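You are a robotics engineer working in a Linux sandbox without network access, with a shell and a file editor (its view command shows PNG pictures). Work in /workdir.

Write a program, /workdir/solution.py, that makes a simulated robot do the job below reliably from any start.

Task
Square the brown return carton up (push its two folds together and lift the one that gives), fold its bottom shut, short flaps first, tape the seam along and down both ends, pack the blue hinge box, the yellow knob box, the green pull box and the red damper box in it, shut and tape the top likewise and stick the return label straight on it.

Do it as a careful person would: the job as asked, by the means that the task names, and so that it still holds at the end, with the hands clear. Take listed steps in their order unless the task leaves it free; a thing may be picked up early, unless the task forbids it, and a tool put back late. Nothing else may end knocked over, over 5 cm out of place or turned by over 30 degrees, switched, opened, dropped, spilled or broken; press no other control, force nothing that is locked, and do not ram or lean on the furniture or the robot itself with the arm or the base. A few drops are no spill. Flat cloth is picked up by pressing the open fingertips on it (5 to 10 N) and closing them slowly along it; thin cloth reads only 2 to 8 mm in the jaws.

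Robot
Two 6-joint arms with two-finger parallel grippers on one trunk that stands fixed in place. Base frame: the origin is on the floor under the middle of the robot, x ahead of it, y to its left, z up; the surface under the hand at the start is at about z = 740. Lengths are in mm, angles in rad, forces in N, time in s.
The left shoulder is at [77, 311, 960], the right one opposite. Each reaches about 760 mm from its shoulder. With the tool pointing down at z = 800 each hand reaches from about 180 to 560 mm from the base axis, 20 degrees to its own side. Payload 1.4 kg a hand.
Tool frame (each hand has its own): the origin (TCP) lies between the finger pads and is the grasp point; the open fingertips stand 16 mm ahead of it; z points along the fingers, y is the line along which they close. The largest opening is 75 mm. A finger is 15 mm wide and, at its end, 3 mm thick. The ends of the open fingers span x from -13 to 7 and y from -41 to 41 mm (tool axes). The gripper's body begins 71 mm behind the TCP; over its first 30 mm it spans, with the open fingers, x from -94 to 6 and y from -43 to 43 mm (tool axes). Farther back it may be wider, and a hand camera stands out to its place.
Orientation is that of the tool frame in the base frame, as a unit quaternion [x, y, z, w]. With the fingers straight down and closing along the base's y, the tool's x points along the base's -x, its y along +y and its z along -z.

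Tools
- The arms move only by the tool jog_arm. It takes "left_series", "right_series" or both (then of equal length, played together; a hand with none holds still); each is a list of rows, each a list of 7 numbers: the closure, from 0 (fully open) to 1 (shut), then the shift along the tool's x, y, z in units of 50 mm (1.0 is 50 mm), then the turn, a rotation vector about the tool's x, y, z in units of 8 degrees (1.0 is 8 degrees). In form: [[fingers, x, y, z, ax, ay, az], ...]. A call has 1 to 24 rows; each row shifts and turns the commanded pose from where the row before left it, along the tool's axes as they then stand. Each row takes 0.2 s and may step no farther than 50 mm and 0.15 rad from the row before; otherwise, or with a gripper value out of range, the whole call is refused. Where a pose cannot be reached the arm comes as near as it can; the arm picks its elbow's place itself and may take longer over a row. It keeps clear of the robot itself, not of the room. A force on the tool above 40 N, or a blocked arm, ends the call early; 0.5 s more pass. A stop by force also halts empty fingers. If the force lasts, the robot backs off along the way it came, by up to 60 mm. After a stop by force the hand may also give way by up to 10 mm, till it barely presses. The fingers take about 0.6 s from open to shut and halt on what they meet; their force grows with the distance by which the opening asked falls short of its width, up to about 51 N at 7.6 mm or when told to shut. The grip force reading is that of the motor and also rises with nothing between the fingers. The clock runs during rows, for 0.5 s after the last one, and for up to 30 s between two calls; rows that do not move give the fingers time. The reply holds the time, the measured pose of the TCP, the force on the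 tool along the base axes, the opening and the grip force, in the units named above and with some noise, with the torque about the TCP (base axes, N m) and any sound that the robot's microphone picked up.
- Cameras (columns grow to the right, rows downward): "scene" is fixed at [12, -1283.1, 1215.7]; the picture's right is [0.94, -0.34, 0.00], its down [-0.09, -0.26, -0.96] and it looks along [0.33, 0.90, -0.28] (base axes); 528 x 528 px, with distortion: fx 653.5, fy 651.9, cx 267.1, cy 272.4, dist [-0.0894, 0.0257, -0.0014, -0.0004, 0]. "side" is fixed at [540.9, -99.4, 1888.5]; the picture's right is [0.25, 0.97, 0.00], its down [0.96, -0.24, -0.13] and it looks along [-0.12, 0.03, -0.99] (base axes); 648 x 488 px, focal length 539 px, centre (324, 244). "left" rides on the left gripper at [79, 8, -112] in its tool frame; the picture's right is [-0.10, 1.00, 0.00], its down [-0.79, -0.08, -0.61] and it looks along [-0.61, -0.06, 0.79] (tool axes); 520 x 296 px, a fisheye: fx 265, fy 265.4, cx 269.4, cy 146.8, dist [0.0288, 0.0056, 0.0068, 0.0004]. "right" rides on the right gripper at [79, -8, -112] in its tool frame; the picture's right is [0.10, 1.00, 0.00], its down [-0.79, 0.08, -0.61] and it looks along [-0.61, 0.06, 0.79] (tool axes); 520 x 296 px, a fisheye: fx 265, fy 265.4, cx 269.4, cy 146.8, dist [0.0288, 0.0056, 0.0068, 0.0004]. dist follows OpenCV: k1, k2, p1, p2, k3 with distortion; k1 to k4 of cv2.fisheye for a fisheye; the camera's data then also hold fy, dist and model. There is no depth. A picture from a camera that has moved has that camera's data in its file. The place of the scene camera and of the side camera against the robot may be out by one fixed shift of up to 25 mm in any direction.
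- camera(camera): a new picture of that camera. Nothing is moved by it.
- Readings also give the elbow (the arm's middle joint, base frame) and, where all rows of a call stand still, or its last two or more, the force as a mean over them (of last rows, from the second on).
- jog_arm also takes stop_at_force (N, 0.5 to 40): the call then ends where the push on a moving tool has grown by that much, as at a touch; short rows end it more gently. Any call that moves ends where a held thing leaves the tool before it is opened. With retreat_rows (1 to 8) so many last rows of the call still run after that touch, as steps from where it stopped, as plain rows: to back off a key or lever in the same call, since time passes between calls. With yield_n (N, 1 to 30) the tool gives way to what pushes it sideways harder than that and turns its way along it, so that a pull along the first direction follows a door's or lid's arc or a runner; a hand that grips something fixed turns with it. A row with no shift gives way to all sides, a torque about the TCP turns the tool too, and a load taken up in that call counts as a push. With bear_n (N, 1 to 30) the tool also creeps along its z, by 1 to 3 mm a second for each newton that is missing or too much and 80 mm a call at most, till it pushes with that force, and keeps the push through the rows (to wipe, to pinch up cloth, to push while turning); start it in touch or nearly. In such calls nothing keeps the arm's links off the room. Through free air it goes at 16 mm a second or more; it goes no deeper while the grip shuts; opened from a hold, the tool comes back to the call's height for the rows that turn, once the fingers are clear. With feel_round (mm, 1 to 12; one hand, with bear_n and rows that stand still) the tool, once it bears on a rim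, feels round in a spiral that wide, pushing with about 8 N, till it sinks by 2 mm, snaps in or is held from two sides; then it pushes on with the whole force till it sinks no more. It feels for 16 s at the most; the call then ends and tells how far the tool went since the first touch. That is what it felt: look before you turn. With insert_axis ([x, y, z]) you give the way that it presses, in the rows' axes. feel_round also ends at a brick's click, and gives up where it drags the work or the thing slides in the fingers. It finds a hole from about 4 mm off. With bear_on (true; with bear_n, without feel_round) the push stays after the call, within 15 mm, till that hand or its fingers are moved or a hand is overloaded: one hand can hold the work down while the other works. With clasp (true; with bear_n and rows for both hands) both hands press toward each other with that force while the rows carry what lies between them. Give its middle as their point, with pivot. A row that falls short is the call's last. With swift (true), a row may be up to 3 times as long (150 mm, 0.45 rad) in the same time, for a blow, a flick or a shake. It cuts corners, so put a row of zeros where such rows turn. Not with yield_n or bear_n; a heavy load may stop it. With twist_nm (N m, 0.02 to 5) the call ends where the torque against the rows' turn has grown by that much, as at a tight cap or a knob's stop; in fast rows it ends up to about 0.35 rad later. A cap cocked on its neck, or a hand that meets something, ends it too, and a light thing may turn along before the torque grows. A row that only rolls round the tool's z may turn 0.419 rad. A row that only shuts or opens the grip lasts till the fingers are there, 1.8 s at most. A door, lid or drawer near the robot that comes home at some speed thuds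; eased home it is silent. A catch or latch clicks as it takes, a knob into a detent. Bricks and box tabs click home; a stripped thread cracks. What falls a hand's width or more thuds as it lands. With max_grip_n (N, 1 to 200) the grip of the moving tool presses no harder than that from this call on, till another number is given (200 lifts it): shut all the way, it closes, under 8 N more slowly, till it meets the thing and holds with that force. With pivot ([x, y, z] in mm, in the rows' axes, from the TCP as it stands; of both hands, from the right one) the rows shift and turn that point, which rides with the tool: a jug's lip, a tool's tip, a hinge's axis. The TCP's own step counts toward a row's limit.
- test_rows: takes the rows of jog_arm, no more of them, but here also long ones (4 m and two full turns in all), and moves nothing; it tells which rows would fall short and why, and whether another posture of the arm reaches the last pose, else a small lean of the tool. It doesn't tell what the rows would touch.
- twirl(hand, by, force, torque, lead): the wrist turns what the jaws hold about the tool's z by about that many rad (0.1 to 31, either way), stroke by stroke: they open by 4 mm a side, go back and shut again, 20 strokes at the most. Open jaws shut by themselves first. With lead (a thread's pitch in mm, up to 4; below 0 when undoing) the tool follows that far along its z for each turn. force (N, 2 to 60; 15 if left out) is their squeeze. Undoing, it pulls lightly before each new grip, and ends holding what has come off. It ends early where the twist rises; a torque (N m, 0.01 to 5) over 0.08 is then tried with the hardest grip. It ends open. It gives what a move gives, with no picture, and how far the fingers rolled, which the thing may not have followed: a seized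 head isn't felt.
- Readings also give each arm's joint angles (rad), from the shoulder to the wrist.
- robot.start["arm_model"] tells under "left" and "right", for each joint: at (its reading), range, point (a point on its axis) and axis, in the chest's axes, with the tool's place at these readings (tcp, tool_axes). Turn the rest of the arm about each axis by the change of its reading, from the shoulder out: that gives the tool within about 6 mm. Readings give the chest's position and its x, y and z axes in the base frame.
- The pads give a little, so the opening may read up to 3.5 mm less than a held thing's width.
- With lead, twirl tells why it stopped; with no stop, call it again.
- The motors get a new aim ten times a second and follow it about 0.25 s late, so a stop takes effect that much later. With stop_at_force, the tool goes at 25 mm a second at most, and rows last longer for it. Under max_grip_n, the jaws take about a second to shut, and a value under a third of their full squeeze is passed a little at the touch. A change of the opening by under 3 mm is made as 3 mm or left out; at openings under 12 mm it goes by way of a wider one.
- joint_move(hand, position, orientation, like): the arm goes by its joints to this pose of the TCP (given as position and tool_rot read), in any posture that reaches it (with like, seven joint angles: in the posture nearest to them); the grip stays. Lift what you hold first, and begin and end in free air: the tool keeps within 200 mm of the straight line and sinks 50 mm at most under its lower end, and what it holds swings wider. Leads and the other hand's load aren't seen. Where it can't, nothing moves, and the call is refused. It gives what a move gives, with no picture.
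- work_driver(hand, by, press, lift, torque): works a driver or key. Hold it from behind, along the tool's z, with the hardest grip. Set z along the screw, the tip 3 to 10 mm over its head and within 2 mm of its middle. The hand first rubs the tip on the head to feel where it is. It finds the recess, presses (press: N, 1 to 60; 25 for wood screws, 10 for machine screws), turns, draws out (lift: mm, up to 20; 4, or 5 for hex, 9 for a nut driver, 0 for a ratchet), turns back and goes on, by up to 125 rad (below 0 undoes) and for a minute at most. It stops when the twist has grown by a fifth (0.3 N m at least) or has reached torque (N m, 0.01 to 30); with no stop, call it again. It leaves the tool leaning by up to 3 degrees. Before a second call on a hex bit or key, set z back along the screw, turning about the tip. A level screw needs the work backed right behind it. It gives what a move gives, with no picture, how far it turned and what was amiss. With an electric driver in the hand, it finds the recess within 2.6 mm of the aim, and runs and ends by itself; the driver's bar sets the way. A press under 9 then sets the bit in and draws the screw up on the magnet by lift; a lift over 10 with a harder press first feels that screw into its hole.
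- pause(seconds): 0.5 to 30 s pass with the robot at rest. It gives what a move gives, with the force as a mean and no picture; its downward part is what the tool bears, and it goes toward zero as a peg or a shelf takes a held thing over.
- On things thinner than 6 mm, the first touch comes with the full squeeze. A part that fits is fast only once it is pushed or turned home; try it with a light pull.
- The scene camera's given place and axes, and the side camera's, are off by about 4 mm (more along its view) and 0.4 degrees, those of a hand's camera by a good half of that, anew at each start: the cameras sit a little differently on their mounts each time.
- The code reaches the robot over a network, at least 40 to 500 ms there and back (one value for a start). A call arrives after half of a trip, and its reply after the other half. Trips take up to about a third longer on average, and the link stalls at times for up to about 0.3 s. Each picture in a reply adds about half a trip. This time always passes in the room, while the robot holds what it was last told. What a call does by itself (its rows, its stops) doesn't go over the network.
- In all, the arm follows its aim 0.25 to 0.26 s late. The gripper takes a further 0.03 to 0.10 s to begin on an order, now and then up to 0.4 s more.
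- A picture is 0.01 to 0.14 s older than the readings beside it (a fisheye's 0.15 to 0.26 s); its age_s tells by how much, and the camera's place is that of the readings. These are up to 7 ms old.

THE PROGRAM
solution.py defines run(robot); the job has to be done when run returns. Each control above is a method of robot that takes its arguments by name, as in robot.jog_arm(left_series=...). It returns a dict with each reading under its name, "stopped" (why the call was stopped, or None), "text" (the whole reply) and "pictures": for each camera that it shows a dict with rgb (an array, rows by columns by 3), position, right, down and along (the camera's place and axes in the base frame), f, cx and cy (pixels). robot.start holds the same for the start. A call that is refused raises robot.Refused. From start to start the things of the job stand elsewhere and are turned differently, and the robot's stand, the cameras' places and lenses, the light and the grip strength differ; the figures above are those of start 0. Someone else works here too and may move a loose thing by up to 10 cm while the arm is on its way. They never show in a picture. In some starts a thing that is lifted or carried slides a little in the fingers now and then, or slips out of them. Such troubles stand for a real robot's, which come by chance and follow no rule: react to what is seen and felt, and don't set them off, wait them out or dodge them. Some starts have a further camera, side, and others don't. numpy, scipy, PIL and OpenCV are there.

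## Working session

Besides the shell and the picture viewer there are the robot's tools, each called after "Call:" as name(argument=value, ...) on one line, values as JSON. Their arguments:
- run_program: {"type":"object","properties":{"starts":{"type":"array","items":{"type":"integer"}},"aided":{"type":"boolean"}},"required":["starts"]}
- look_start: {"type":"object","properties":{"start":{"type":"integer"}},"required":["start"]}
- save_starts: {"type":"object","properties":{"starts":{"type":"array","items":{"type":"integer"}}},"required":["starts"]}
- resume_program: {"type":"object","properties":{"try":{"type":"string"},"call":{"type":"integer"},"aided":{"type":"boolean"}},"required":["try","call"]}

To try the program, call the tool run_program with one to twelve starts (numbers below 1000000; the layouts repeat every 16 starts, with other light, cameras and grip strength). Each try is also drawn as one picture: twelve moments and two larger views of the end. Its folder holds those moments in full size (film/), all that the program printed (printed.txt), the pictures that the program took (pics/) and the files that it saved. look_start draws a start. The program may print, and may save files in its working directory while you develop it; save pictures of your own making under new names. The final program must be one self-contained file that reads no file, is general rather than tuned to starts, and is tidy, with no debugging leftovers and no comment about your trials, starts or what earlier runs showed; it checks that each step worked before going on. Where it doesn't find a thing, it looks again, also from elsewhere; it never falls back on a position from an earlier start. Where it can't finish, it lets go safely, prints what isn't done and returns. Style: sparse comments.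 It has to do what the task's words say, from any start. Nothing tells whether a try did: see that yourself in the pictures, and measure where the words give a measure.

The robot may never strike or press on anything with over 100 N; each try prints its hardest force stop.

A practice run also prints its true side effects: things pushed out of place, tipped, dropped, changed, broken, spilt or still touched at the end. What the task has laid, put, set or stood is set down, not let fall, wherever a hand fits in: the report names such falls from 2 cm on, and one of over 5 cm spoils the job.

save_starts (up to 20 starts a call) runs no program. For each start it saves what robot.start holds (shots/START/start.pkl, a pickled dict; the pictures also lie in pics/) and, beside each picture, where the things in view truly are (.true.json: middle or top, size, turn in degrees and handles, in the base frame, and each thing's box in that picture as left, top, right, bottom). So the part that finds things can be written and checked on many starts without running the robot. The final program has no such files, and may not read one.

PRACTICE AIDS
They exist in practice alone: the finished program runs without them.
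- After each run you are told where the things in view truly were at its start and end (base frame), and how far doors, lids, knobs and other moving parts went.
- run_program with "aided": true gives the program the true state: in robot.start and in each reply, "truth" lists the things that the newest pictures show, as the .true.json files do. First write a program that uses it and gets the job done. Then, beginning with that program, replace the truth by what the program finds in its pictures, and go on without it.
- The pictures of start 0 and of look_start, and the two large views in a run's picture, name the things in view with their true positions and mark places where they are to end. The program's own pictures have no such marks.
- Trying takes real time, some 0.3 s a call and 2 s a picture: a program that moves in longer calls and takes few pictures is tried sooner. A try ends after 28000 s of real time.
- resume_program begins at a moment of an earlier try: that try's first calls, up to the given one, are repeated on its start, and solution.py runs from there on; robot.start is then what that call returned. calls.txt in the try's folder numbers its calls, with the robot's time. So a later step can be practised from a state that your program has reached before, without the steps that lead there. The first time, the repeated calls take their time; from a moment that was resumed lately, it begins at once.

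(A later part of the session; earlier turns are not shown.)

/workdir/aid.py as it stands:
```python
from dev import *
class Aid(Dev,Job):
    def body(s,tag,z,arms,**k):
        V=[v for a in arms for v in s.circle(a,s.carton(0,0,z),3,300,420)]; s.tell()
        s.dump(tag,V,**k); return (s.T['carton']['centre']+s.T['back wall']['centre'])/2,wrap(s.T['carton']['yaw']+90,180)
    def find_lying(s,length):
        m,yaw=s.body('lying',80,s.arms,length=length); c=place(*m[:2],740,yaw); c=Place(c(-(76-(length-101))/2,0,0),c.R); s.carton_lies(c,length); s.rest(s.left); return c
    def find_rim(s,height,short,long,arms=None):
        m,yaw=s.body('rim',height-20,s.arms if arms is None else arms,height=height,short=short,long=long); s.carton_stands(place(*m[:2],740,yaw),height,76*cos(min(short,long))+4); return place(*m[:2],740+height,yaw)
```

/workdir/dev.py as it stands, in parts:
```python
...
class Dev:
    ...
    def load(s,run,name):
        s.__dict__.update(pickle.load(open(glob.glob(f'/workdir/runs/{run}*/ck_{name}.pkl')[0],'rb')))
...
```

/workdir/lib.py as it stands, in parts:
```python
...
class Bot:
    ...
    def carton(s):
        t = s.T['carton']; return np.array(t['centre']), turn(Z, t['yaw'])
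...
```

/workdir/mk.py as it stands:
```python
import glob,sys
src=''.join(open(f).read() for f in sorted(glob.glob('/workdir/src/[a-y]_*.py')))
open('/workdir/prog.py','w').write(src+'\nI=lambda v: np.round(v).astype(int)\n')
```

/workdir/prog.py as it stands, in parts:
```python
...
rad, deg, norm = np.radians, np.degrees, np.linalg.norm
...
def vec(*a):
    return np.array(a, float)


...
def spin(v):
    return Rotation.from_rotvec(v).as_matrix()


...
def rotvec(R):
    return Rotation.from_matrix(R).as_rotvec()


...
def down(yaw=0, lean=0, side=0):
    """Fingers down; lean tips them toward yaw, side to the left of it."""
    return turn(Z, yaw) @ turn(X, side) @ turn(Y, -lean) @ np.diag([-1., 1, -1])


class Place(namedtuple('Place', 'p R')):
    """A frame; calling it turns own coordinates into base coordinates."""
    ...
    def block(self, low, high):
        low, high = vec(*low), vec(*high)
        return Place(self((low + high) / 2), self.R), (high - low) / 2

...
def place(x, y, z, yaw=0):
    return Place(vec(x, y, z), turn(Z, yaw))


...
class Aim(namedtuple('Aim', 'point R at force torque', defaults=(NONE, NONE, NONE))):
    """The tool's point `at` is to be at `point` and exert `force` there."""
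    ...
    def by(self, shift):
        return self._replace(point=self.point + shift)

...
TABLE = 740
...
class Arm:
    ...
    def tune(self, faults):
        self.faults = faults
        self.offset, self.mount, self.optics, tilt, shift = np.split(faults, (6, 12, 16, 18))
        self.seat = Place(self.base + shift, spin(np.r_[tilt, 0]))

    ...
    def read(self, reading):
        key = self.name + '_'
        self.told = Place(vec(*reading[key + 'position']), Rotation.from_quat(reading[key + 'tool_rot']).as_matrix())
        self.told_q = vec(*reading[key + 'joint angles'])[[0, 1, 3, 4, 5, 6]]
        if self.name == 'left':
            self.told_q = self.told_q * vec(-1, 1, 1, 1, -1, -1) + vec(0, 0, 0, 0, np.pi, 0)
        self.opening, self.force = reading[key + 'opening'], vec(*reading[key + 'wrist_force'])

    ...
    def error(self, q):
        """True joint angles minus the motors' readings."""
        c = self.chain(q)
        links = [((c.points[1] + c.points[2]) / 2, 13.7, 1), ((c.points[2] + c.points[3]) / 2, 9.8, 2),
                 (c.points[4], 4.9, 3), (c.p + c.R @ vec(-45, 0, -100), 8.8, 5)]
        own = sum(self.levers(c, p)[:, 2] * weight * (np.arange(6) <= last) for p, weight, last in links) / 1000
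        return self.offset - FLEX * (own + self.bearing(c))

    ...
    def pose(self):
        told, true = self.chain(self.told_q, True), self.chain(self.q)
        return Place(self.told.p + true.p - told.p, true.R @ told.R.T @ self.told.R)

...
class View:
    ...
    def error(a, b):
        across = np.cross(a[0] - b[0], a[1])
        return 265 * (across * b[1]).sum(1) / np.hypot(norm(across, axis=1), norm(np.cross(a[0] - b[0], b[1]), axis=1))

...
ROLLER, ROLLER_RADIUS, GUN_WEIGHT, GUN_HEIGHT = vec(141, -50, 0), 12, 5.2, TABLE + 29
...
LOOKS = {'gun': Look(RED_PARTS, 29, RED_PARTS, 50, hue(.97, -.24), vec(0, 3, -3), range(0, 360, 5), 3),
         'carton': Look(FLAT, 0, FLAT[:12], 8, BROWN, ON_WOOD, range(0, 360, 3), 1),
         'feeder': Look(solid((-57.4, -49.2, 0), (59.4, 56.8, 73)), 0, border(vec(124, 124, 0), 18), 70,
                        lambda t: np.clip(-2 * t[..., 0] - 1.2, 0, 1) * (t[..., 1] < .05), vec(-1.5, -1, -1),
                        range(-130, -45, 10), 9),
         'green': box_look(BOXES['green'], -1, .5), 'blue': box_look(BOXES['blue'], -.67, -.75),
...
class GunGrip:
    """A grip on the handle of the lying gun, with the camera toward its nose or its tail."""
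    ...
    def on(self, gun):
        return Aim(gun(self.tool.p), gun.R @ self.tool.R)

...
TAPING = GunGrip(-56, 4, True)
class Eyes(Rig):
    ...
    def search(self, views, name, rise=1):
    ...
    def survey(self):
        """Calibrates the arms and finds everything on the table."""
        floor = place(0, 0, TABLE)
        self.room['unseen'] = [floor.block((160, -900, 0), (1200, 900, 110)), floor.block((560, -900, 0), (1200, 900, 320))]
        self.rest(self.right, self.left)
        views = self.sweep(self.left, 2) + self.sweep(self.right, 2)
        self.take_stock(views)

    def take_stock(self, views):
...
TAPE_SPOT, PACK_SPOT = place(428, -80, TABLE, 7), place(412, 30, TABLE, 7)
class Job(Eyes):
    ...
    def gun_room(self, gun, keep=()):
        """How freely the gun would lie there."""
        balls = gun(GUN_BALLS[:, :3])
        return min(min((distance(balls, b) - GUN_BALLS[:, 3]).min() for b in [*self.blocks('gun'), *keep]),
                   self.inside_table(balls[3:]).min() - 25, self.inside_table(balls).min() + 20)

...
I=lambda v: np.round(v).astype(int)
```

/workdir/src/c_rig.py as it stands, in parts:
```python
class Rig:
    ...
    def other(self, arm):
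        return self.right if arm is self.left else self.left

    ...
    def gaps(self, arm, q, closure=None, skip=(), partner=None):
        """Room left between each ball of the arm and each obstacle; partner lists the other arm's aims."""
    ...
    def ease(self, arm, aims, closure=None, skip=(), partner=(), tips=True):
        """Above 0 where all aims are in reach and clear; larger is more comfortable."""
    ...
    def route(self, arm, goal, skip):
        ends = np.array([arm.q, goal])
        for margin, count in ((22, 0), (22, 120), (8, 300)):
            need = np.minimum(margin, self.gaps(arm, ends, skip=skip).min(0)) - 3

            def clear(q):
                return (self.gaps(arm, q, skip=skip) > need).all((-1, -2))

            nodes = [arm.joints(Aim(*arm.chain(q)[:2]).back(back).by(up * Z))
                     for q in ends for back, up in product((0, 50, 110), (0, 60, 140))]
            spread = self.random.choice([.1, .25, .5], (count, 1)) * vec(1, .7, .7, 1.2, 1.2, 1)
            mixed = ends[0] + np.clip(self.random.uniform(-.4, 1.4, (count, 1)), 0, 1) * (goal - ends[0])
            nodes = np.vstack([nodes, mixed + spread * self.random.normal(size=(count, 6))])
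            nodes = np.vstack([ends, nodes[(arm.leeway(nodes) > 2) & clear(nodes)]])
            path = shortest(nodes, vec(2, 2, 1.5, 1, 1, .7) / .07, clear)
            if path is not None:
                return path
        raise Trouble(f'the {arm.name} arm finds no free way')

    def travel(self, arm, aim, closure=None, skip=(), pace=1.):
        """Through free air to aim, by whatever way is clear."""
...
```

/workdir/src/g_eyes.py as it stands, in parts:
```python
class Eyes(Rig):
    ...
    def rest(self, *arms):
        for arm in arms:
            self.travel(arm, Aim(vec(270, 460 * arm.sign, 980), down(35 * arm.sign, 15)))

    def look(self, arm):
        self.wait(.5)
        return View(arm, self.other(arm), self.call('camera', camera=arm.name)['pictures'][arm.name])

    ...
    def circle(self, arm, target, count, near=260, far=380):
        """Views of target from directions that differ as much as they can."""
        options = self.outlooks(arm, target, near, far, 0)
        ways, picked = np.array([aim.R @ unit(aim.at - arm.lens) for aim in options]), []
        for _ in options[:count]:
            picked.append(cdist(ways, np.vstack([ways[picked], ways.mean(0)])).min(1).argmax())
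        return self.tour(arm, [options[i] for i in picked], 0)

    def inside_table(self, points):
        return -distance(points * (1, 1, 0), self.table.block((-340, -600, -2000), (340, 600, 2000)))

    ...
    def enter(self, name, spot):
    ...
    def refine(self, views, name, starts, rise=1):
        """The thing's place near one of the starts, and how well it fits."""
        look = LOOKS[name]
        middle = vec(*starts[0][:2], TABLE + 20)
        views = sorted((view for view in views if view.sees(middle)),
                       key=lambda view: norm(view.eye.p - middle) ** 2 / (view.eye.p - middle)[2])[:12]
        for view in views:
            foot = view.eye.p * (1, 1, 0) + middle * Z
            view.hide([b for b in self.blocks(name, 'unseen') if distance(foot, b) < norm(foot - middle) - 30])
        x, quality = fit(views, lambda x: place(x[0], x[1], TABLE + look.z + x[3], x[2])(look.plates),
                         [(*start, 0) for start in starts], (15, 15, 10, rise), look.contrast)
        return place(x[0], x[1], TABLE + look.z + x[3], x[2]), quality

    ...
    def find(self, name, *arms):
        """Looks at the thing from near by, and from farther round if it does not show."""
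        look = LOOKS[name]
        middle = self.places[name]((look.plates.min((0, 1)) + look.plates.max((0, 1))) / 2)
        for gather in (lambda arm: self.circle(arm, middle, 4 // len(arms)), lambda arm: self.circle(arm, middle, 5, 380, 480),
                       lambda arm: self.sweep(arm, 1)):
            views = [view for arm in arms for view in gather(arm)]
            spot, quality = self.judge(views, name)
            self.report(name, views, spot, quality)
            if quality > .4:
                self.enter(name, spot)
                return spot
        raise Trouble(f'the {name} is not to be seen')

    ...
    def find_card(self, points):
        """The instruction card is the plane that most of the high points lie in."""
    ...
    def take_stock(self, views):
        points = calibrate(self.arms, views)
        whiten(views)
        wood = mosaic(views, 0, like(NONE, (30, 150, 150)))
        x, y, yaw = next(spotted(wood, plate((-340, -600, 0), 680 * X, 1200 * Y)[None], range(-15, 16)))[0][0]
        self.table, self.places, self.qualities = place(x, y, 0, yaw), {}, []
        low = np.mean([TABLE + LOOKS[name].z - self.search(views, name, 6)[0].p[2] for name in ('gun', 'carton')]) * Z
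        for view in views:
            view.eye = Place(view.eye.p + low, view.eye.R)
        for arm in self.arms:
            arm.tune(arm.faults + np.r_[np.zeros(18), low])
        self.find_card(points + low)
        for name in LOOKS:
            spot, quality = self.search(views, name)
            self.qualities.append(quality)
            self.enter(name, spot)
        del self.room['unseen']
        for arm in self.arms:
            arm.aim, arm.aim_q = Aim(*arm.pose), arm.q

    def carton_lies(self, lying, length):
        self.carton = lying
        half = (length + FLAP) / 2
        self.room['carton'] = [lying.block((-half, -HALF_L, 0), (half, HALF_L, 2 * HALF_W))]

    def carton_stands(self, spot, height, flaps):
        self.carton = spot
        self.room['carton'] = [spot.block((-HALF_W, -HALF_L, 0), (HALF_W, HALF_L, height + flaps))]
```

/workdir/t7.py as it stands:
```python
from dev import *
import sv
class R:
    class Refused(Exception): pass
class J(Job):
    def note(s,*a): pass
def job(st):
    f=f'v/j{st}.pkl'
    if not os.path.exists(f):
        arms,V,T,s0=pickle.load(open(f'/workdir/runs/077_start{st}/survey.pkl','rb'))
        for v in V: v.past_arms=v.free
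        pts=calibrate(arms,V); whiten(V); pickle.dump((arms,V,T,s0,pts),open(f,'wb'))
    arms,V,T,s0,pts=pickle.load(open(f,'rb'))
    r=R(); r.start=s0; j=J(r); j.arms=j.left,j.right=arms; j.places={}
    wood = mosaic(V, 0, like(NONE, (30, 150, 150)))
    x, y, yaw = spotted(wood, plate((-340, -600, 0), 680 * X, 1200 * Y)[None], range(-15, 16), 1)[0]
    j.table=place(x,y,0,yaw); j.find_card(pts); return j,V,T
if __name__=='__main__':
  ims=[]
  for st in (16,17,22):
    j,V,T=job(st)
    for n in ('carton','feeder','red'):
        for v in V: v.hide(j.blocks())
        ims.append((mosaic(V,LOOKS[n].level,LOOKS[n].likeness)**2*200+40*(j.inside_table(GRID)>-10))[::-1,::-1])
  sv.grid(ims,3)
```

Call:
run_program(starts=[16,20,23,25], aided=true)

```text
start 16: the program ran to its end; ended at 375 s after 184 calls; force stops 0; side effects: none; picture: runs/078_start16/film.png
truly, at the start (base frame, mm): brown return carton middle [417.0, -74.0, 742.0], turned -14.0 degrees; blue hinge box middle [365.0, 320.0, 759.0], turned 141.0 degrees; brown return carton inside top [406.0, -117.0, 818.0], turned -14.0 degrees; yellow knob box middle [632.0, 295.0, 759.0], turned -140.0 degrees; green pull box middle [611.0, 143.0, 755.0], turned -161.0 degrees; red damper box middle [434.0, 185.0, 754.0], turned -39.0 degrees; return label middle [471.0, -536.0, 815.0], turned -78.0 degrees; brown return carton left bottom flap middle [362.0, -148.0, 748.0], turned to 0.0 degrees (shut 90.0, open 0.0); brown return carton front bottom flap middle [395.0, -160.0, 742.0], turned to 0.0 degrees (shut 90.0, open 0.0); brown return carton left wall middle [383.0, -66.0, 748.0], turned to 2.0 degrees (shut 90.0, open 0.0); brown return carton left top flap middle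 [404.0, 17.0, 748.0], turned to 0.0 degrees (shut 90.0, open 0.0); red tape gun middle [468.0, -315.0, 769.0], turned -12.0 degrees; brown return carton front top flap middle [439.0, 12.0, 742.0], turned to 0.0 degrees (shut 90.0, open 0.0); brown return carton back bottom flap middle [540.0, -197.0, 751.0], turned to 0.0 degrees (shut 90.0, open 0.0); brown return carton back wall middle [562.0, -111.0, 751.0], turned to 178.0 degrees (shut 90.0, open 0.0); brown return carton back top flap middle [584.0, -25.0, 751.0], turned to 0.0 degrees (shut 90.0, open 0.0)
truly, at the end (base frame, mm): brown return carton middle [417.0, -74.0, 742.0], turned -14.0 degrees; blue hinge box middle [365.0, 320.0, 759.0], turned 141.0 degrees; brown return carton inside top [406.0, -117.0, 818.0], turned -14.0 degrees; yellow knob box middle [632.0, 295.0, 759.0], turned -140.0 degrees; green pull box middle [611.0, 143.0, 755.0], turned -161.0 degrees; red damper box middle [434.0, 185.0, 754.0], turned -39.0 degrees; return label middle [471.0, -536.0, 815.0], turned -78.0 degrees; brown return carton left bottom flap middle [362.0, -148.0, 748.0], turned to 0.0 degrees (shut 90.0, open 0.0); brown return carton front bottom flap middle [395.0, -160.0, 742.0], turned to 0.0 degrees (shut 90.0, open 0.0); brown return carton left wall middle [383.0, -66.0, 748.0], turned to 2.0 degrees (shut 90.0, open 0.0); brown return carton left top flap middle [404.0, 17.0, 748.0], turned to 0.0 degrees (shut 90.0, open 0.0); brown return carton front top flap middle [439.0, 12.0, 742.0], turned to 0.0 degrees (shut 90.0, open 0.0); brown return carton back bottom flap middle [540.0, -197.0, 751.0], turned to 0.0 degrees (shut 90.0, open 0.0); brown return carton back wall middle [562.0,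 -111.0, 751.0], turned to 178.0 degrees (shut 90.0, open 0.0); brown return carton right bottom flap middle [575.0, -202.0, 744.0], turned to -0.0 degrees (shut 90.0, open 0.0); brown return carton back top flap middle [584.0, -25.0, 751.0], turned to 0.0 degrees (shut 90.0, open 0.0)
truly, parts that move: brown return carton left bottom flap turns from 90 (shut) to 0 (open) degrees: 0 at the start, 0 to 0 on the way, 0 at the end; brown return carton front bottom flap turns from 90 (shut) to 0 (open) degrees: 0 at the start, 0 to 0 on the way, 0 at the end; brown return carton left wall turns from 90 (shut) to 0 (open) degrees: 2 at the start, 2 to 2 on the way, 2 at the end; brown return carton left top flap turns from 90 (shut) to 0 (open) degrees: 0 at the start, 0 to 0 on the way, 0 at the end; brown return carton front top flap turns from 90 (shut) to 0 (open) degrees: 0 at the start, 0 to 0 on the way, 0 at the end; brown return carton back bottom flap turns from 90 (shut) to 0 (open) degrees: 0 at the start, 0 to 0 on the way, 0 at the end; brown return carton back wall turns from 90 (shut) to 0 (open) degrees: 178 at the start, 178 to 178 on the way, 178 at the end; brown return carton back top flap turns from 90 (shut) to 0 (open) degrees: 0 at the start, 0 to 0 on the way, 0 at the end

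start 20: the program ran to its end; ended at 405 s after 231 calls; force stops 0; side effects: none; picture: runs/078_start20/film.png
truly, at the start (base frame, mm): brown return carton middle [378.0, 206.0, 742.0], turned -94.0 degrees; blue hinge box middle [480.0, 389.0, 759.0], turned -168.0 degrees; brown return carton inside top [334.0, 209.0, 818.0], turned -94.0 degrees; yellow knob box middle [427.0, 554.0, 759.0], turned 103.0 degrees; green pull box middle [358.0, 419.0, 755.0], turned -71.0 degrees; red damper box middle [560.0, 535.0, 754.0], turned -128.0 degrees; return label middle [431.0, -327.0, 815.0], turned -81.0 degrees; brown return carton back bottom flap middle [280.0, 62.0, 751.0], turned to 0.0 degrees (shut 90.0, open 0.0); brown return carton right bottom flap middle [281.0, 27.0, 744.0], turned to -0.0 degrees (shut 90.0, open 0.0); brown return carton back wall middle [369.0, 56.0, 751.0], turned to 178.0 degrees (shut 90.0, open 0.0); brown return carton right wall middle [366.0, 21.0, 744.0], turned to 2.0 degrees (shut 90.0, open 0.0); brown return carton right top flap middle [451.0, 16.0, 744.0], turned to -0.0 degrees (shut 90.0, open 0.0); brown return carton back top flap middle [457.0, 51.0, 751.0], turned to 0.0 degrees (shut 90.0, open 0.0); brown return carton front bottom flap middle [290.0, 212.0, 742.0], turned to 0.0 degrees (shut 90.0, open 0.0); brown return carton left bottom flap middle [296.0, 247.0, 748.0], turned to 0.0 degrees (shut 90.0, open 0.0); red tape gun middle [481.0, -124.0, 769.0], turned 8.0 degrees
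truly, at the end (base frame, mm): brown return carton middle [489.0, 180.0, 742.0], turned -90.0 degrees; blue hinge box middle [480.0, 389.0, 759.0], turned -168.0 degrees; brown return carton inside top [445.0, 179.0, 819.0], turned -90.0 degrees; yellow knob box middle [427.0, 554.0, 759.0], turned 103.0 degrees; green pull box middle [358.0, 419.0, 755.0], turned -71.0 degrees; red damper box middle [560.0, 535.0, 754.0], turned -128.0 degrees; return label middle [431.0, -327.0, 815.0], turned -81.0 degrees; brown return carton front bottom flap middle [401.0, 179.0, 742.0], turned to -0.0 degrees (shut 90.0, open 0.0); brown return carton right bottom flap middle [405.0, 71.0, 819.0], turned to 1.5 degrees (shut 90.0, open 0.0); brown return carton right wall middle [490.0, 70.0, 819.0], turned to 91.8 degrees (shut 90.0, open 0.0); brown return carton back bottom flap middle [401.0, 184.0, 896.0], turned to -0.3 degrees (shut 90.0, open 0.0); brown return carton left bottom flap middle [404.0, 293.0, 819.0], turned to 0.0 degrees (shut 90.0, open 0.0); brown return carton back wall middle [489.0, 184.0, 895.0], turned to 88.2 degrees (shut 90.0, open 0.0); brown return carton left wall middle [488.0, 294.0, 819.0], turned to 91.8 degrees (shut 90.0, open 0.0); brown return carton right top flap middle [575.0, 71.0, 819.0], turned to -0.0 degrees (shut 90.0, open 0.0); brown return carton front top flap middle [578.0, 180.0, 742.0], turned to 0.6 degrees (shut 90.0, open 0.0)
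truly, parts that move: brown return carton back bottom flap turns from 90 (shut) to 0 (open) degrees: 0 at the start, -0.3 to 0 on the way, -0.3 at the end; brown return carton right bottom flap turns from 90 (shut) to 0 (open) degrees: -0 at the start, -0 to 5.4 on the way, 1.5 at the end; brown return carton back wall turns from 90 (shut) to 0 (open) degrees: 178 at the start, 45.4 to 178 on the way, 88.2 at the end; brown return carton right wall turns from 90 (shut) to 0 (open) degrees: 2 at the start, 2 to 134.6 on the way, 91.8 at the end; brown return carton right top flap turns from 90 (shut) to 0 (open) degrees: -0 at the start, -0 to -0 on the way, -0 at the end; brown return carton back top flap turns from 90 (shut) to 0 (open) degrees: 0 at the start, 0 to 0 on the way, 0 at the end; brown return carton front bottom flap turns from 90 (shut) to 0 (open) degrees: 0 at the start, -1.3 to 0 on the way, -0 at the end; brown return carton left bottom flap turns from 90 (shut) to 0 (open) degrees: 0 at the start, 0 to 0 on the way, 0 at the end

start 23: the program ran to its end; ended at 516 s after 247 calls; force stops 0; side effects: none; picture: runs/078_start23/film.png
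truly, at the start (base frame, mm): brown return carton middle [379.0, 83.0, 742.0], turned -79.0 degrees; blue hinge box middle [249.0, 327.0, 759.0], turned -96.0 degrees; brown return carton inside top [335.0, 74.0, 818.0], turned -79.0 degrees; yellow knob box middle [352.0, 354.0, 759.0], turned -150.0 degrees; green pull box middle [617.0, 332.0, 755.0], turned 133.0 degrees; red damper box middle [488.0, 337.0, 754.0], turned -85.0 degrees; return label middle [504.0, -416.0, 815.0], turned -109.0 degrees; label feeder middle [528.0, -425.0, 777.0], turned -109.0 degrees; brown return carton left bottom flap middle [288.0, 101.0, 748.0], turned to 0.0 degrees (shut 90.0, open 0.0); brown return carton left wall middle [372.0, 117.0, 748.0], turned to 2.0 degrees (shut 90.0, open 0.0); red tape gun middle [501.0, -260.0, 769.0], turned 6.0 degrees; brown return carton front bottom flap middle [291.0, 66.0, 742.0], turned to 0.0 degrees (shut 90.0, open 0.0); brown return carton left top flap middle [455.0, 134.0, 748.0], turned to 0.0 degrees (shut 90.0, open 0.0); brown return carton right bottom flap middle [331.0, -115.0, 744.0], turned to -0.0 degrees (shut 90.0, open 0.0); brown return carton front top flap middle [466.0, 100.0, 742.0], turned to 0.0 degrees (shut 90.0, open 0.0); brown return carton back bottom flap middle [320.0, -81.0, 751.0], turned to 0.0 degrees (shut 90.0, open 0.0)
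truly, at the end (base frame, mm): brown return carton middle [487.0, 79.0, 742.0], turned -91.0 degrees; blue hinge box middle [249.0, 327.0, 759.0], turned -96.0 degrees; brown return carton inside top [442.0, 80.0, 819.0], turned -91.0 degrees; yellow knob box middle [352.0, 354.0, 759.0], turned -150.0 degrees; green pull box middle [617.0, 332.0, 755.0], turned 133.0 degrees; red damper box middle [488.0, 337.0, 754.0], turned -85.0 degrees; return label middle [504.0, -416.0, 815.0], turned -109.0 degrees; brown return carton front bottom flap middle [398.0, 81.0, 742.0], turned to -0.0 degrees (shut 90.0, open 0.0); brown return carton right bottom flap middle [400.0, -29.0, 819.0], turned to 1.5 degrees (shut 90.0, open 0.0); brown return carton back bottom flap middle [398.0, 83.0, 896.0], turned to -0.3 degrees (shut 90.0, open 0.0); brown return carton left bottom flap middle [404.0, 193.0, 819.0], turned to 0.2 degrees (shut 90.0, open 0.0); brown return carton right wall middle [485.0, -32.0, 819.0], turned to 90.8 degrees (shut 90.0, open 0.0); brown return carton back wall middle [487.0, 81.0, 895.0], turned to 89.2 degrees (shut 90.0, open 0.0); brown return carton left wall middle [489.0, 192.0, 819.0], turned to 90.8 degrees (shut 90.0, open 0.0); brown return carton right top flap middle [570.0, -33.0, 819.0], turned to -0.0 degrees (shut 90.0, open 0.0); brown return carton front top flap middle [576.0, 78.0, 742.0], turned to 0.6 degrees (shut 90.0, open 0.0)
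truly, parts that move: brown return carton left bottom flap turns from 90 (shut) to 0 (open) degrees: 0 at the start, 0 to 0.2 on the way, 0.2 at the end; brown return carton left wall turns from 90 (shut) to 0 (open) degrees: 2 at the start, 2 to 133.9 on the way, 90.8 at the end; brown return carton front bottom flap turns from 90 (shut) to 0 (open) degrees: 0 at the start, -1.1 to 0 on the way, -0 at the end; brown return carton left top flap turns from 90 (shut) to 0 (open) degrees: 0 at the start, 0 to 0 on the way, 0 at the end; brown return carton right bottom flap turns from 90 (shut) to 0 (open) degrees: -0 at the start, -0 to 5.8 on the way, 1.5 at the end; brown return carton front top flap turns from 90 (shut) to 0 (open) degrees: 0 at the start, 0 to 0.6 on the way, 0.6 at the end; brown return carton back bottom flap turns from 90 (shut) to 0 (open) degrees: 0 at the start, -0.3 to 0 on the way, -0.3 at the end; brown return carton back wall turns from 90 (shut) to 0 (open) degrees: 178 at the start, 46.1 to 178 on the way, 89.2 at the end

start 25: the program ran to its end; ended at 251 s after 155 calls; force stops 0; side effects: none; picture: runs/078_start25/film.png
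truly, at the start (base frame, mm): brown return carton middle [465.0, 133.0, 742.0], turned -2.0 degrees; blue hinge box middle [600.0, 519.0, 759.0], turned -106.0 degrees; brown return carton inside top [464.0, 88.0, 818.0], turned -2.0 degrees; yellow knob box middle [451.0, 505.0, 759.0], turned 176.0 degrees; green pull box middle [532.0, 364.0, 755.0], turned -153.0 degrees; red damper box middle [316.0, 469.0, 754.0], turned -67.0 degrees; return label middle [445.0, -322.0, 815.0], turned -108.0 degrees; brown return carton left bottom flap middle [428.0, 49.0, 748.0], turned to 0.0 degrees (shut 90.0, open 0.0); brown return carton left top flap middle [433.0, 219.0, 748.0], turned to 0.0 degrees (shut 90.0, open 0.0); brown return carton left wall middle [430.0, 134.0, 748.0], turned to 2.0 degrees (shut 90.0, open 0.0); brown return carton front bottom flap middle [463.0, 44.0, 742.0], turned to 0.0 degrees (shut 90.0, open 0.0); brown return carton front top flap middle [468.0, 222.0, 742.0], turned to 0.0 degrees (shut 90.0, open 0.0); red tape gun middle [539.0, -117.0, 769.0], turned 12.0 degrees; brown return carton back top flap middle [618.0, 217.0, 751.0], turned to 0.0 degrees (shut 90.0, open 0.0); brown return carton back bottom flap middle [612.0, 39.0, 751.0], turned to 0.0 degrees (shut 90.0, open 0.0); brown return carton right top flap middle [653.0, 212.0, 744.0], turned to -0.0 degrees (shut 90.0, open 0.0)
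truly, at the end (base frame, mm): brown return carton middle [465.0, 133.0, 742.0], turned -2.0 degrees; blue hinge box middle [600.0, 519.0, 759.0], turned -106.0 degrees; brown return carton inside top [464.0, 88.0, 818.0], turned -2.0 degrees; yellow knob box middle [451.0, 505.0, 759.0], turned 176.0 degrees; green pull box middle [532.0, 364.0, 755.0], turned -153.0 degrees; red damper box middle [316.0, 469.0, 754.0], turned -67.0 degrees; return label middle [445.0, -322.0, 815.0], turned -108.0 degrees; label feeder middle [470.0, -330.0, 777.0], turned -108.0 degrees; brown return carton left top flap middle [433.0, 219.0, 748.0], turned to 0.0 degrees (shut 90.0, open 0.0); brown return carton front top flap middle [468.0, 222.0, 742.0], turned to 0.0 degrees (shut 90.0, open 0.0); brown return carton left wall middle [430.0, 134.0, 748.0], turned to 2.0 degrees (shut 90.0, open 0.0)
truly, parts that move: brown return carton left bottom flap turns from 90 (shut) to 0 (open) degrees: 0 at the start, 0 to 0 on the way, 0 at the end; brown return carton left top flap turns from 90 (shut) to 0 (open) degrees: 0 at the start, 0 to 0 on the way, 0 at the end; brown return carton left wall turns from 90 (shut) to 0 (open) degrees: 2 at the start, 2 to 2 on the way, 2 at the end; brown return carton front bottom flap turns from 90 (shut) to 0 (open) degrees: 0 at the start, 0 to 0 on the way, 0 at the end; brown return carton front top flap turns from 90 (shut) to 0 (open) degrees: 0 at the start, 0 to 0 on the way, 0 at the end; brown return carton back top flap turns from 90 (shut) to 0 (open) degrees: 0 at the start, 0 to 0 on the way, 0 at the end; brown return carton back bottom flap turns from 90 (shut) to 0 (open) degrees: 0 at the start, 0 to 0 on the way,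 0 at the end; brown return carton right top flap turns from 90 (shut) to 0 (open) degrees: -0 at the start, -0 to -0 on the way, -0 at the end
```

```bash
cd /workdir; W=260 ./la 078
```

```text
== 078_start16
[113 199s] survey [-9 0 0] -0.0 gun [-1 0 0] q79 carton [0 -1 0] q53 feeder [-2 0 1] q67 green [1 0 -1] q59 blue [0 1 0] q79 red [-1 0 -1] q66 yellow [0 1 0] q55
[138 279s] touch left r330 a-26 -0.3 | r330 a30 0.2 | r450 a-25 -1.7 | r450 a25 -2.0 | r560 a20 -4.5 | r650 a8 -5.8
[151 307s] touch right r330 a-10 1.5 | r330 a46 3.4 | r450 a50 2.7
[152 309s] park [320. -400. 769.] -80.0
[164 329s] found gun [458 -317 -12] err [-1 -1 0] q84
[167 335s] found gun hover [458 -318 -13] err [-1 -3 -1] q71
[169 340s] gun r [389 -320 762] miss [1 1 0] [0 0 0] F [0 0 2] o 22
[184 374s] stopped in row 15 (left hand): the arm was blocked (arm near the other arm); the commanded pose is now the measured one right hand out of reach,: row 15 (row 15: the arm would meet the other arm; short by 10.0 mm and 0.105 rad)
[184 374s] middle, 4 // len(arms)), lambda arm: self.circle(arm, middle, 5, 380, 480),
 File "/workdir/prog.py", line 869, in circle
 return self.tour(arm, [options[i] for i in picked], 0)
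 File "/workdir/prog.py", line 847, in tour
 self.travel(arm, aims.pop(np.argmin([norm(arm.joints(aim) - arm.q) for aim in aims])), closure)
 File "/workdir/prog.py", line 474, in travel
 self.play({arm: rows[:-1] + [aim]})
 File "/workdir/prog.py", line 369, in play
 raise Trouble(reply['stopped'])
prog.Trouble: stopped in row 15 (left hand): the arm was blocked (arm near the other arm); the commanded pose is now the measured one
== 078_start20
[112 146s] survey [-9 0 0] 0.3 gun [-2 0 0] q84 carton [0 -1 0] q55 feeder [-2 1 0] q68 green [0 0 0] q74 blue [0 0 0] q87 red [0 1 1] q71 yellow [0 0 -1] q74
[133 211s] touch left r330 a46 -0.4 | r450 a25 -2.8 | r450 a50 -1.1 | r560 a-20 -3.7 | r560 a20 -4.2
[150 240s] touch right r330 a30 2.1 | r450 a17 0.2 | r560 a-36 -0.0 | r650 a0 -3.2
[151 243s] park [280. -300. 769.] -89.99999999999999
[163 261s] found gun [469 -122 8] err [-3 0 0] q86
[166 266s] found gun hover [473 -124 8] err [1 -2 0] q78
[170 270s] gun r [406 -148 764] miss [0 0 -1] [0 0 0] F [-1 0 0] o 22
[190 303s] found carton [367 208 -93] err [-1 0 0] q59
[195 319s] drag [363 134 -93] [460 100 -87] -150 0 0
[195 319s] dragged l [470 247 747] miss [-18 2 2] [0 4 0] F [-4 1 3] o 0
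[195 319s] dragged r [481 -53 753] miss [-13 4 -4] [0 3 1] F [-6 -2 4] o 0
[208 342s] found carton [470 177 -88] err [0 2 1] q65
[210 345s] carton [470 176 742] yaw -89 tilt 0 | lw 2 rw 2
[218 358s] pin free 3.9781804401819727
[219 359s] ledge 3.1361852308981497
[226 377s] carton [479 183 742] yaw -90 tilt 1 | fb -1 lw 134 rb 4 rw 134
[230 404s] carton [479 183 742] yaw -90 tilt 0 | lw 92 rb 2 rw 92
== 078_start23
[113 189s] survey [-13 1 0] 0.2 gun [1 0 0] q81 carton [0 0 0] q55 feeder [3 1 0] q77 green [1 0 0] q57 blue [0 0 0] q81 red [0 0 1] q76 yellow [-1 0 2] q70
[146 285s] touch left r330 a-10 -2.2 | r330 a30 -1.5 | r450 a-9 -4.3 | r450 a25 -3.9 | r450 a34 -2.9 | r560 a-20 -6.1 | r560 a20 -6.3 | r650 a0 -9.4
[167 329s] touch right r330 a30 1.5 | r450 a33 -0.1 | r450 a34 -0.2 | r560 a-20 -2.8 | r560 a28 -1.7
[168 332s] park [320. -400. 769.] -89.99999999999999
[180 350s] found gun [491 -255 7] err [1 1 0] q78
[183 355s] found gun hover [491 -257 6] err [1 -1 0] q75
[185 360s] gun r [428 -280 763] miss [-1 0 -1] [0 0 0] F [1 -1 1] o 22
[205 401s] found carton [365 85 -78] err [-1 -1 0] q51
[210 418s] drag [380 12 -78] [460 10 -87] -150 0 0
[210 418s] dragged l [464 160 748] miss [-11 -1 1] [0 3 1] F [-3 2 3] o 0
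[210 418s] dragged r [477 -142 750] miss [-9 2 -1] [0 2 0] F [-5 -1 5] o 0
[223 439s] found carton [469 77 -89] err [2 -5 0] q57
[225 442s] carton [467 81 742] yaw -89 tilt 0 | lw 2 rw 2
[234 462s] pin free 4.445098446363431
[235 464s] ledge 2.750765312914268
[242 485s] carton [474 82 742] yaw -91 tilt 0 | fb -1 lw 134 rb 4 rw 134
[246 514s] carton [474 82 742] yaw -91 tilt 0 | lw 91 rb 2 rw 91
== 078_start25
[112 150s] survey [-6 0 0] 0.4 gun [0 1 1] q82 carton [0 0 0] q59 feeder [2 0 0] q68 green [1 0 0] q70 blue [0 1 0] q77 red [0 0 0] q77 yellow [0 0 0] q70
[137 217s] touch left r330 a6 -0.3 | r330 a22 0.1 | r450 a17 -2.5 | r450 a50 -0.1 | r560 a12 -4.8 | r650 a16 -7.1
[154 247s] touch right r330 a30 4.4 | r450 a-33 2.1 | r560 a-12 -0.7 | r650 a8 -3.1
[155 251s] Traceback (most recent call last):
 File "/workdir/dev.py", line 65, in guard
 try: f(job)
 File "solution.py", line 14, in main
 b.park_gun(); b.save('parked'); b.lay_ready(); b.save('ready'); b.tell()
 File "/workdir/prog.py", line 1299, in park_gun
 self.gun_park = choose((place(x, y, GUN_HEIGHT, yaw) for x, y, yaw in spots), rate, 18, 2, 'to lay the gun aside')
 File "/workdir/prog.py", line 165, in choose
 raise Trouble(f'no room or reach {what}')
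prog.Trouble: no room or reach to lay the gun aside
```

```bash
cd /workdir; cat > t6.py <<'E'
from dev import *
import warnings; warnings.simplefilter('ignore')
import t7
for st in (16,17,20,23):
  for fl in (1,0,-1):
    arms,V,T,s0=pickle.load(open(f'/workdir/runs/077_start{st}/survey.pkl','rb'))
    for v in V:
        v.past_arms=v.free; e=v.arm.error(v.q)-v.arm.offset; v.q=v.q-(1-fl)*e*vec(0,1,1,0,0,0)
    r=t7.R(); r.start=s0; j=t7.J(r); j.arms=j.left,j.right=arms; j.room['unseen']=[]; j.take_stock(V)
    P=np.array([j.search(V,n,8)[0].p-(0,0,LOOKS[n].z+TABLE) for n in LOOKS]); c=np.linalg.lstsq(np.c_[P[:,:2]*rad(1),np.ones(7)],P[:,2],rcond=None)[0]
    print(st,fl,'slope',c[:2].round(2).tolist(),'z',P[:,2],'seat',[(deg(a.faults[16:18]).round(2).tolist(),a.faults[18:].round(1).tolist(),deg(a.offset[1:3]).round(2).tolist(),a.mount[:3].round(1).tolist()) for a in arms])
E
python3 t6.py
```

```text
Traceback (most recent call last):
  File "/workdir/t6.py", line 8, in <module>
    v.past_arms=v.free; e=v.arm.error(v.q)-v.arm.offset; v.q=v.q-(1-fl)*e*vec(0,1,1,0,0,0)
                          ~~~~~~~~~~~^^^^^
  File "/workdir/prog.py", line 259, in error
    c = self.chain(q)
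  File "/workdir/prog.py", line 216, in chain
    seat = Place(self.base, np.eye(3)) if told else self.seat
                                                    ^^^^^^^^^
AttributeError: 'Arm' object has no attribute 'seat'. Did you mean: 'sent'?
```

```bash
cd /workdir; sed -i "s/    for v in V:$/    for a in arms: a.tune(np.zeros(21))\n    for v in V:/" t6.py; python3 t6.py
```

```text
Still running in the background as job /tmp/bash_jobs.1000/47d6d54e7aba (pid 9852).
```

```bash
cat /tmp/bash_jobs.1000/47d6d54e7aba/stdout | sed 's/  */ /g'
```

```text
16 1 slope [-0.71, -0.05] z [ 0.5 -0.4 1.4 -1.5 2.1 1.2 -2. ] seat [([-0.13, -0.04], [-8.5, -2.8, 4.5], [0.29, 0.04], [0.8, 1.5, -1.4]), ([0.11, 0.04], [8.6, 2.8, 1.5], [-0.01, -0.12], [-1.5, -1.0, 0.9])]
16 0 slope [-0.7, -0.04] z [ 0.4 -0.3 1.3 -1.5 2. 1.1 -2. ] seat [([-0.11, -0.04], [-8.6, -2.7, 4.3], [0.58, 0.22], [0.5, 1.6, -1.1]), ([0.1, 0.04], [8.7, 2.7, 2.3], [0.37, 0.18], [-1.5, -0.9, 1.1])]
16 -1 slope [-0.69, -0.05] z [ 0.4 -0.1 1.4 -1.3 2. 1.3 -1.9] seat [([-0.1, -0.04], [-8.4, -2.5, 4.3], [0.87, 0.39], [0.5, 1.6, -0.8]), ([0.09, 0.04], [8.9, 2.6, 3.3], [0.78, 0.45], [-1.6, -0.9, 1.4])]
17 1 slope [-0.72, 0.12] z [-0.2 0. -0.1 2.4 3.1 -0.2 -1.3] seat [([0.12, -0.11], [10.5, 2.0, 7.1], [0.44, 0.1], [-1.0, 1.4, 0.5]), ([-0.09, 0.11], [-10.3, -2.0, 11.5], [0.3, 0.0], [2.0, -0.1, -4.1])]
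17 0 slope [-0.8, 0.12] z [-0.2 0.1 -0.1 2.6 3.2 -0.1 -1.6] seat [([0.13, -0.12], [10.5, 2.1, 6.6], [0.7, 0.26], [-1.2, 1.4, 0.5]), ([-0.1, 0.12], [-10.3, -2.1, 11.7], [0.66, 0.22], [2.0, -0.1, -4.2])]
17 -1 slope [-0.8, 0.13] z [-0.2 0.1 -0.1 2.8 3.4 -0.2 -1.4] seat [([0.14, -0.12], [10.5, 2.2, 6.2], [0.98, 0.43], [-1.3, 1.4, 0.5]), ([-0.11, 0.13], [-10.3, -2.2, 11.8], [1.04, 0.43], [2.0, -0.2, -4.4])]
20 1 slope [-0.28, -0.02] z [ 0.5 -0.5 1.5 2.1 0.3 0.1 1.1] seat [([0.17, 0.23], [6.7, 2.7, -0.0], [-0.23, 0.02], [1.0, 1.3, -1.5]), ([-0.14, -0.23], [-6.7, -2.7, 4.6], [0.13, 0.15], [-2.1, -0.1, 0.5])]
20 0 slope [-0.23, 0.01] z [ 0.5 -0.5 1.4 2.3 0.5 0.5 1.6] seat [([0.19, 0.24], [6.9, 2.8, -0.1], [0.02, 0.22], [1.0, 1.4, -1.5]), ([-0.16, -0.24], [-6.9, -2.7, 5.6], [0.57, 0.35], [-2.0, -0.2, 0.9])]
20 -1 slope [-0.19, 0.05] z [ 0.5 -0.5 1.3 2.5 0.7 0.9 2. ] seat [([0.21, 0.24], [7.0, 2.8, -0.3], [0.29, 0.4], [0.9, 1.4, -1.4]), ([-0.18, -0.24], [-7.0, -2.8, 6.6], [1.03, 0.56], [-1.9, -0.2, 1.1])]
23 1 slope [-0.7, -0.02] z [ 0.2 -0.2 0.3 -1.7 3.3 0.2 2.6] seat [([0.05, -0.32], [14.8, 0.9, -0.3], [0.66, 0.09], [0.0, 3.4, -2.2]), ([0.0, 0.32], [-14.7, -0.9, 7.9], [-0.18, 0.16], [3.5, 0.1, -3.1])]
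23 0 slope [-0.67, -0.02] z [ 0.1 -0.1 0.3 -1.6 3.1 0.2 2.6] seat [([0.07, -0.32], [14.8, 0.9, -0.3], [0.93, 0.29], [0.0, 3.5, -1.9]), ([-0.01, 0.32], [-14.7, -0.9, 8.7], [0.21, 0.42], [3.5, 0.1, -2.6])]
23 -1 slope [-0.64, -0.02] z [ 0.1 -0.1 0.3 -1.5 2.9 0.2 2.5] seat [([0.09, -0.31], [14.9, 0.9, -0.2], [1.2, 0.48], [0.0, 3.5, -1.6]), ([-0.03, 0.31], [-14.7, -0.9, 9.6], [0.61, 0.69], [3.6, 0.0, -2.2])]
```

```bash
cd /workdir; python3 - <<'E'
s=open('src/g_eyes.py').read()
i=s.index("        low = np.mean("); j=s.index("    def carton_lies")
s=s[:i]+'''        low = np.mean([TABLE + LOOKS[name].z - self.search(views, name, 6)[0].p[2] for name in ('gun', 'carton')])
        self.level(views, place(0, 0, low))
        self.find_card(points + low * Z)
        for name in LOOKS:
            spot, quality = self.search(views, name, 3)
            self.qualities.append(quality)
            self.enter(name, spot)
        feet = np.array([spot.p - LOOKS[name].z * Z for name, spot in self.places.items()])
        middle = feet.mean(0)
        slope = np.linalg.lstsq(np.vstack([(feet - middle)[:, :2], 100 * np.eye(2)]), np.r_[(feet - middle)[:, 2], 0, 0], rcond=None)[0]
        R = spin(vec(-slope[1], slope[0], 0))
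        self.level(views, Place(vec(*middle[:2], TABLE) - R @ middle, R))
        for name, spot in self.places.items():
            self.enter(name, self.refine(views, name, [(*spot.p[:2], spot.yaw)])[0])
        del self.room['unseen']

    def level(self, views, change):
        for view in views:
            view.eye = Place(change(view.eye.p), change.R @ view.eye.R)
        for arm in self.arms:
            arm.tune(np.r_[arm.faults[:16], rotvec(change.R @ arm.seat.R)[:2], change(arm.seat.p) - arm.base])
            arm.aim, arm.aim_q = Aim(*arm.pose), arm.q

'''+s[j:]
s=s.replace("""        return place(x[0], x[1], TABLE + look.z + x[3], x[2]), quality""","""        return place(x[0], x[1], TABLE + look.z + x[3] * (rise > 1), x[2]), quality""")
s=s.replace("""            views = [view for arm in arms for view in gather(arm)]
""","""            views = self.each(arms, gather)
""")
s=s.replace("""    def inside_table""","""    def each(self, arms, gather):
        views = []
        for arm in arms:
            if len(arms) > 1:
                self.rest(self.other(arm))
            views += gather(arm)
        return views

    def inside_table""")
s=s.replace("""            self.travel(arm, Aim(vec(270, 460 * arm.sign, 980), down(35 * arm.sign, 15)))""","""            aim = Aim(vec(270, 460 * arm.sign, 980), down(35 * arm.sign, 15))
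            if norm(arm.pose.p - aim.point) > 30:
                self.travel(arm, aim)""")
open('src/g_eyes.py','w').write(s)
s=open('src/c_rig.py').read()
s=s.replace("""            need = np.minimum(margin, self.gaps(arm, ends, skip=skip).min(0)) - 3
""","""            need = self.gaps(arm, ends, skip=skip).min(0)
            need = np.minimum(need, np.r_[[margin] * (need.shape[1] - 1), margin + 25]) - 3
""")
open('src/c_rig.py','w').write(s)
s=open('aid.py').read()
s=s.replace("V=[v for a in arms for v in s.circle(a,s.carton(0,0,z),3,300,420)]","V=s.each(arms,lambda a:s.circle(a,s.carton(0,0,z),3,300,420))")
open('aid.py','w').write(s)
E
python3 mk.py; cat > t8.py <<'E'
from aid import *
import t7
def ck(run,name):
    r=t7.R(); r.start=pickle.load(open('shots/0/start.pkl','rb')); b=Aid(r); b.load(run,name); b.say=lambda *a:print(*a); return b
def plan(b,extra=(),sc=.6):
    im=np.full((int(800*sc),int(1500*sc),3),255,'u1'); px=lambda P:np.c_[(750-P[:,1])*sc,(950-P[:,0])*sc].round().astype('i4')
    for n,bl in [*b.room.items(),('t',[b.table.block((-340,-600,0),(340,600,1))]),('x',extra)]:
        for m,h in bl:
            P=m(np.array(list(product((-1,1),repeat=3)))*h); cv2.polylines(im,[cv2.convexHull(px(P))],True,(0,0,255) if n=='x' else (0,0,0),1)
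            if n in LOOKS: cv2.putText(im,n[:3],px(m.p[None])[0].tolist(),0,.35,(200,0,0),1)
    return im
if __name__=='__main__':
    b=ck('078_start25','survey'); keep=[TAPE_SPOT.block((-105, -135, 0), (150, 260, 200))]; g=GunGrip(-66,10,False); out=[]
    for x,y,yaw in product(range(200, 700, 20), range(-700, -200, 20), range(-160, 0, 10)):
        gun=place(x,y,GUN_HEIGHT,yaw); room=b.gun_room(gun,keep)
        if room>0: out.append((round(min(room,*(e:=[b.ease(b.right,[k.on(gun).by(z*Z) for z in (0,90)],.2,['gun','table']) for k in (g,TAPING)]))),x,y,yaw,round(room),I(e)))
    print(len(out),*sorted(out,key=lambda o:-o[0])[:8],sep='\n'); cv2.imwrite('v/a.png',plan(b,keep))
E
rm -f v/a.png; python3 t8.py
```

```text
203
(-105, 620, -320, -50, 0, array([ -12, -105]))
(-108, 600, -360, -120, 8, array([-108, -108]))
(-108, 600, -340, -110, 9, array([-108, -108]))
(-108, 600, -320, -110, 7, array([-108, -108]))
(-108, 620, -360, -120, 7, array([-108, -108]))
(-108, 620, -340, -120, 14, array([-108, -108]))
(-108, 620, -340, -110, 9, array([-108, -108]))
(-108, 620, -320, -110, 23, array([-108, -108]))
```

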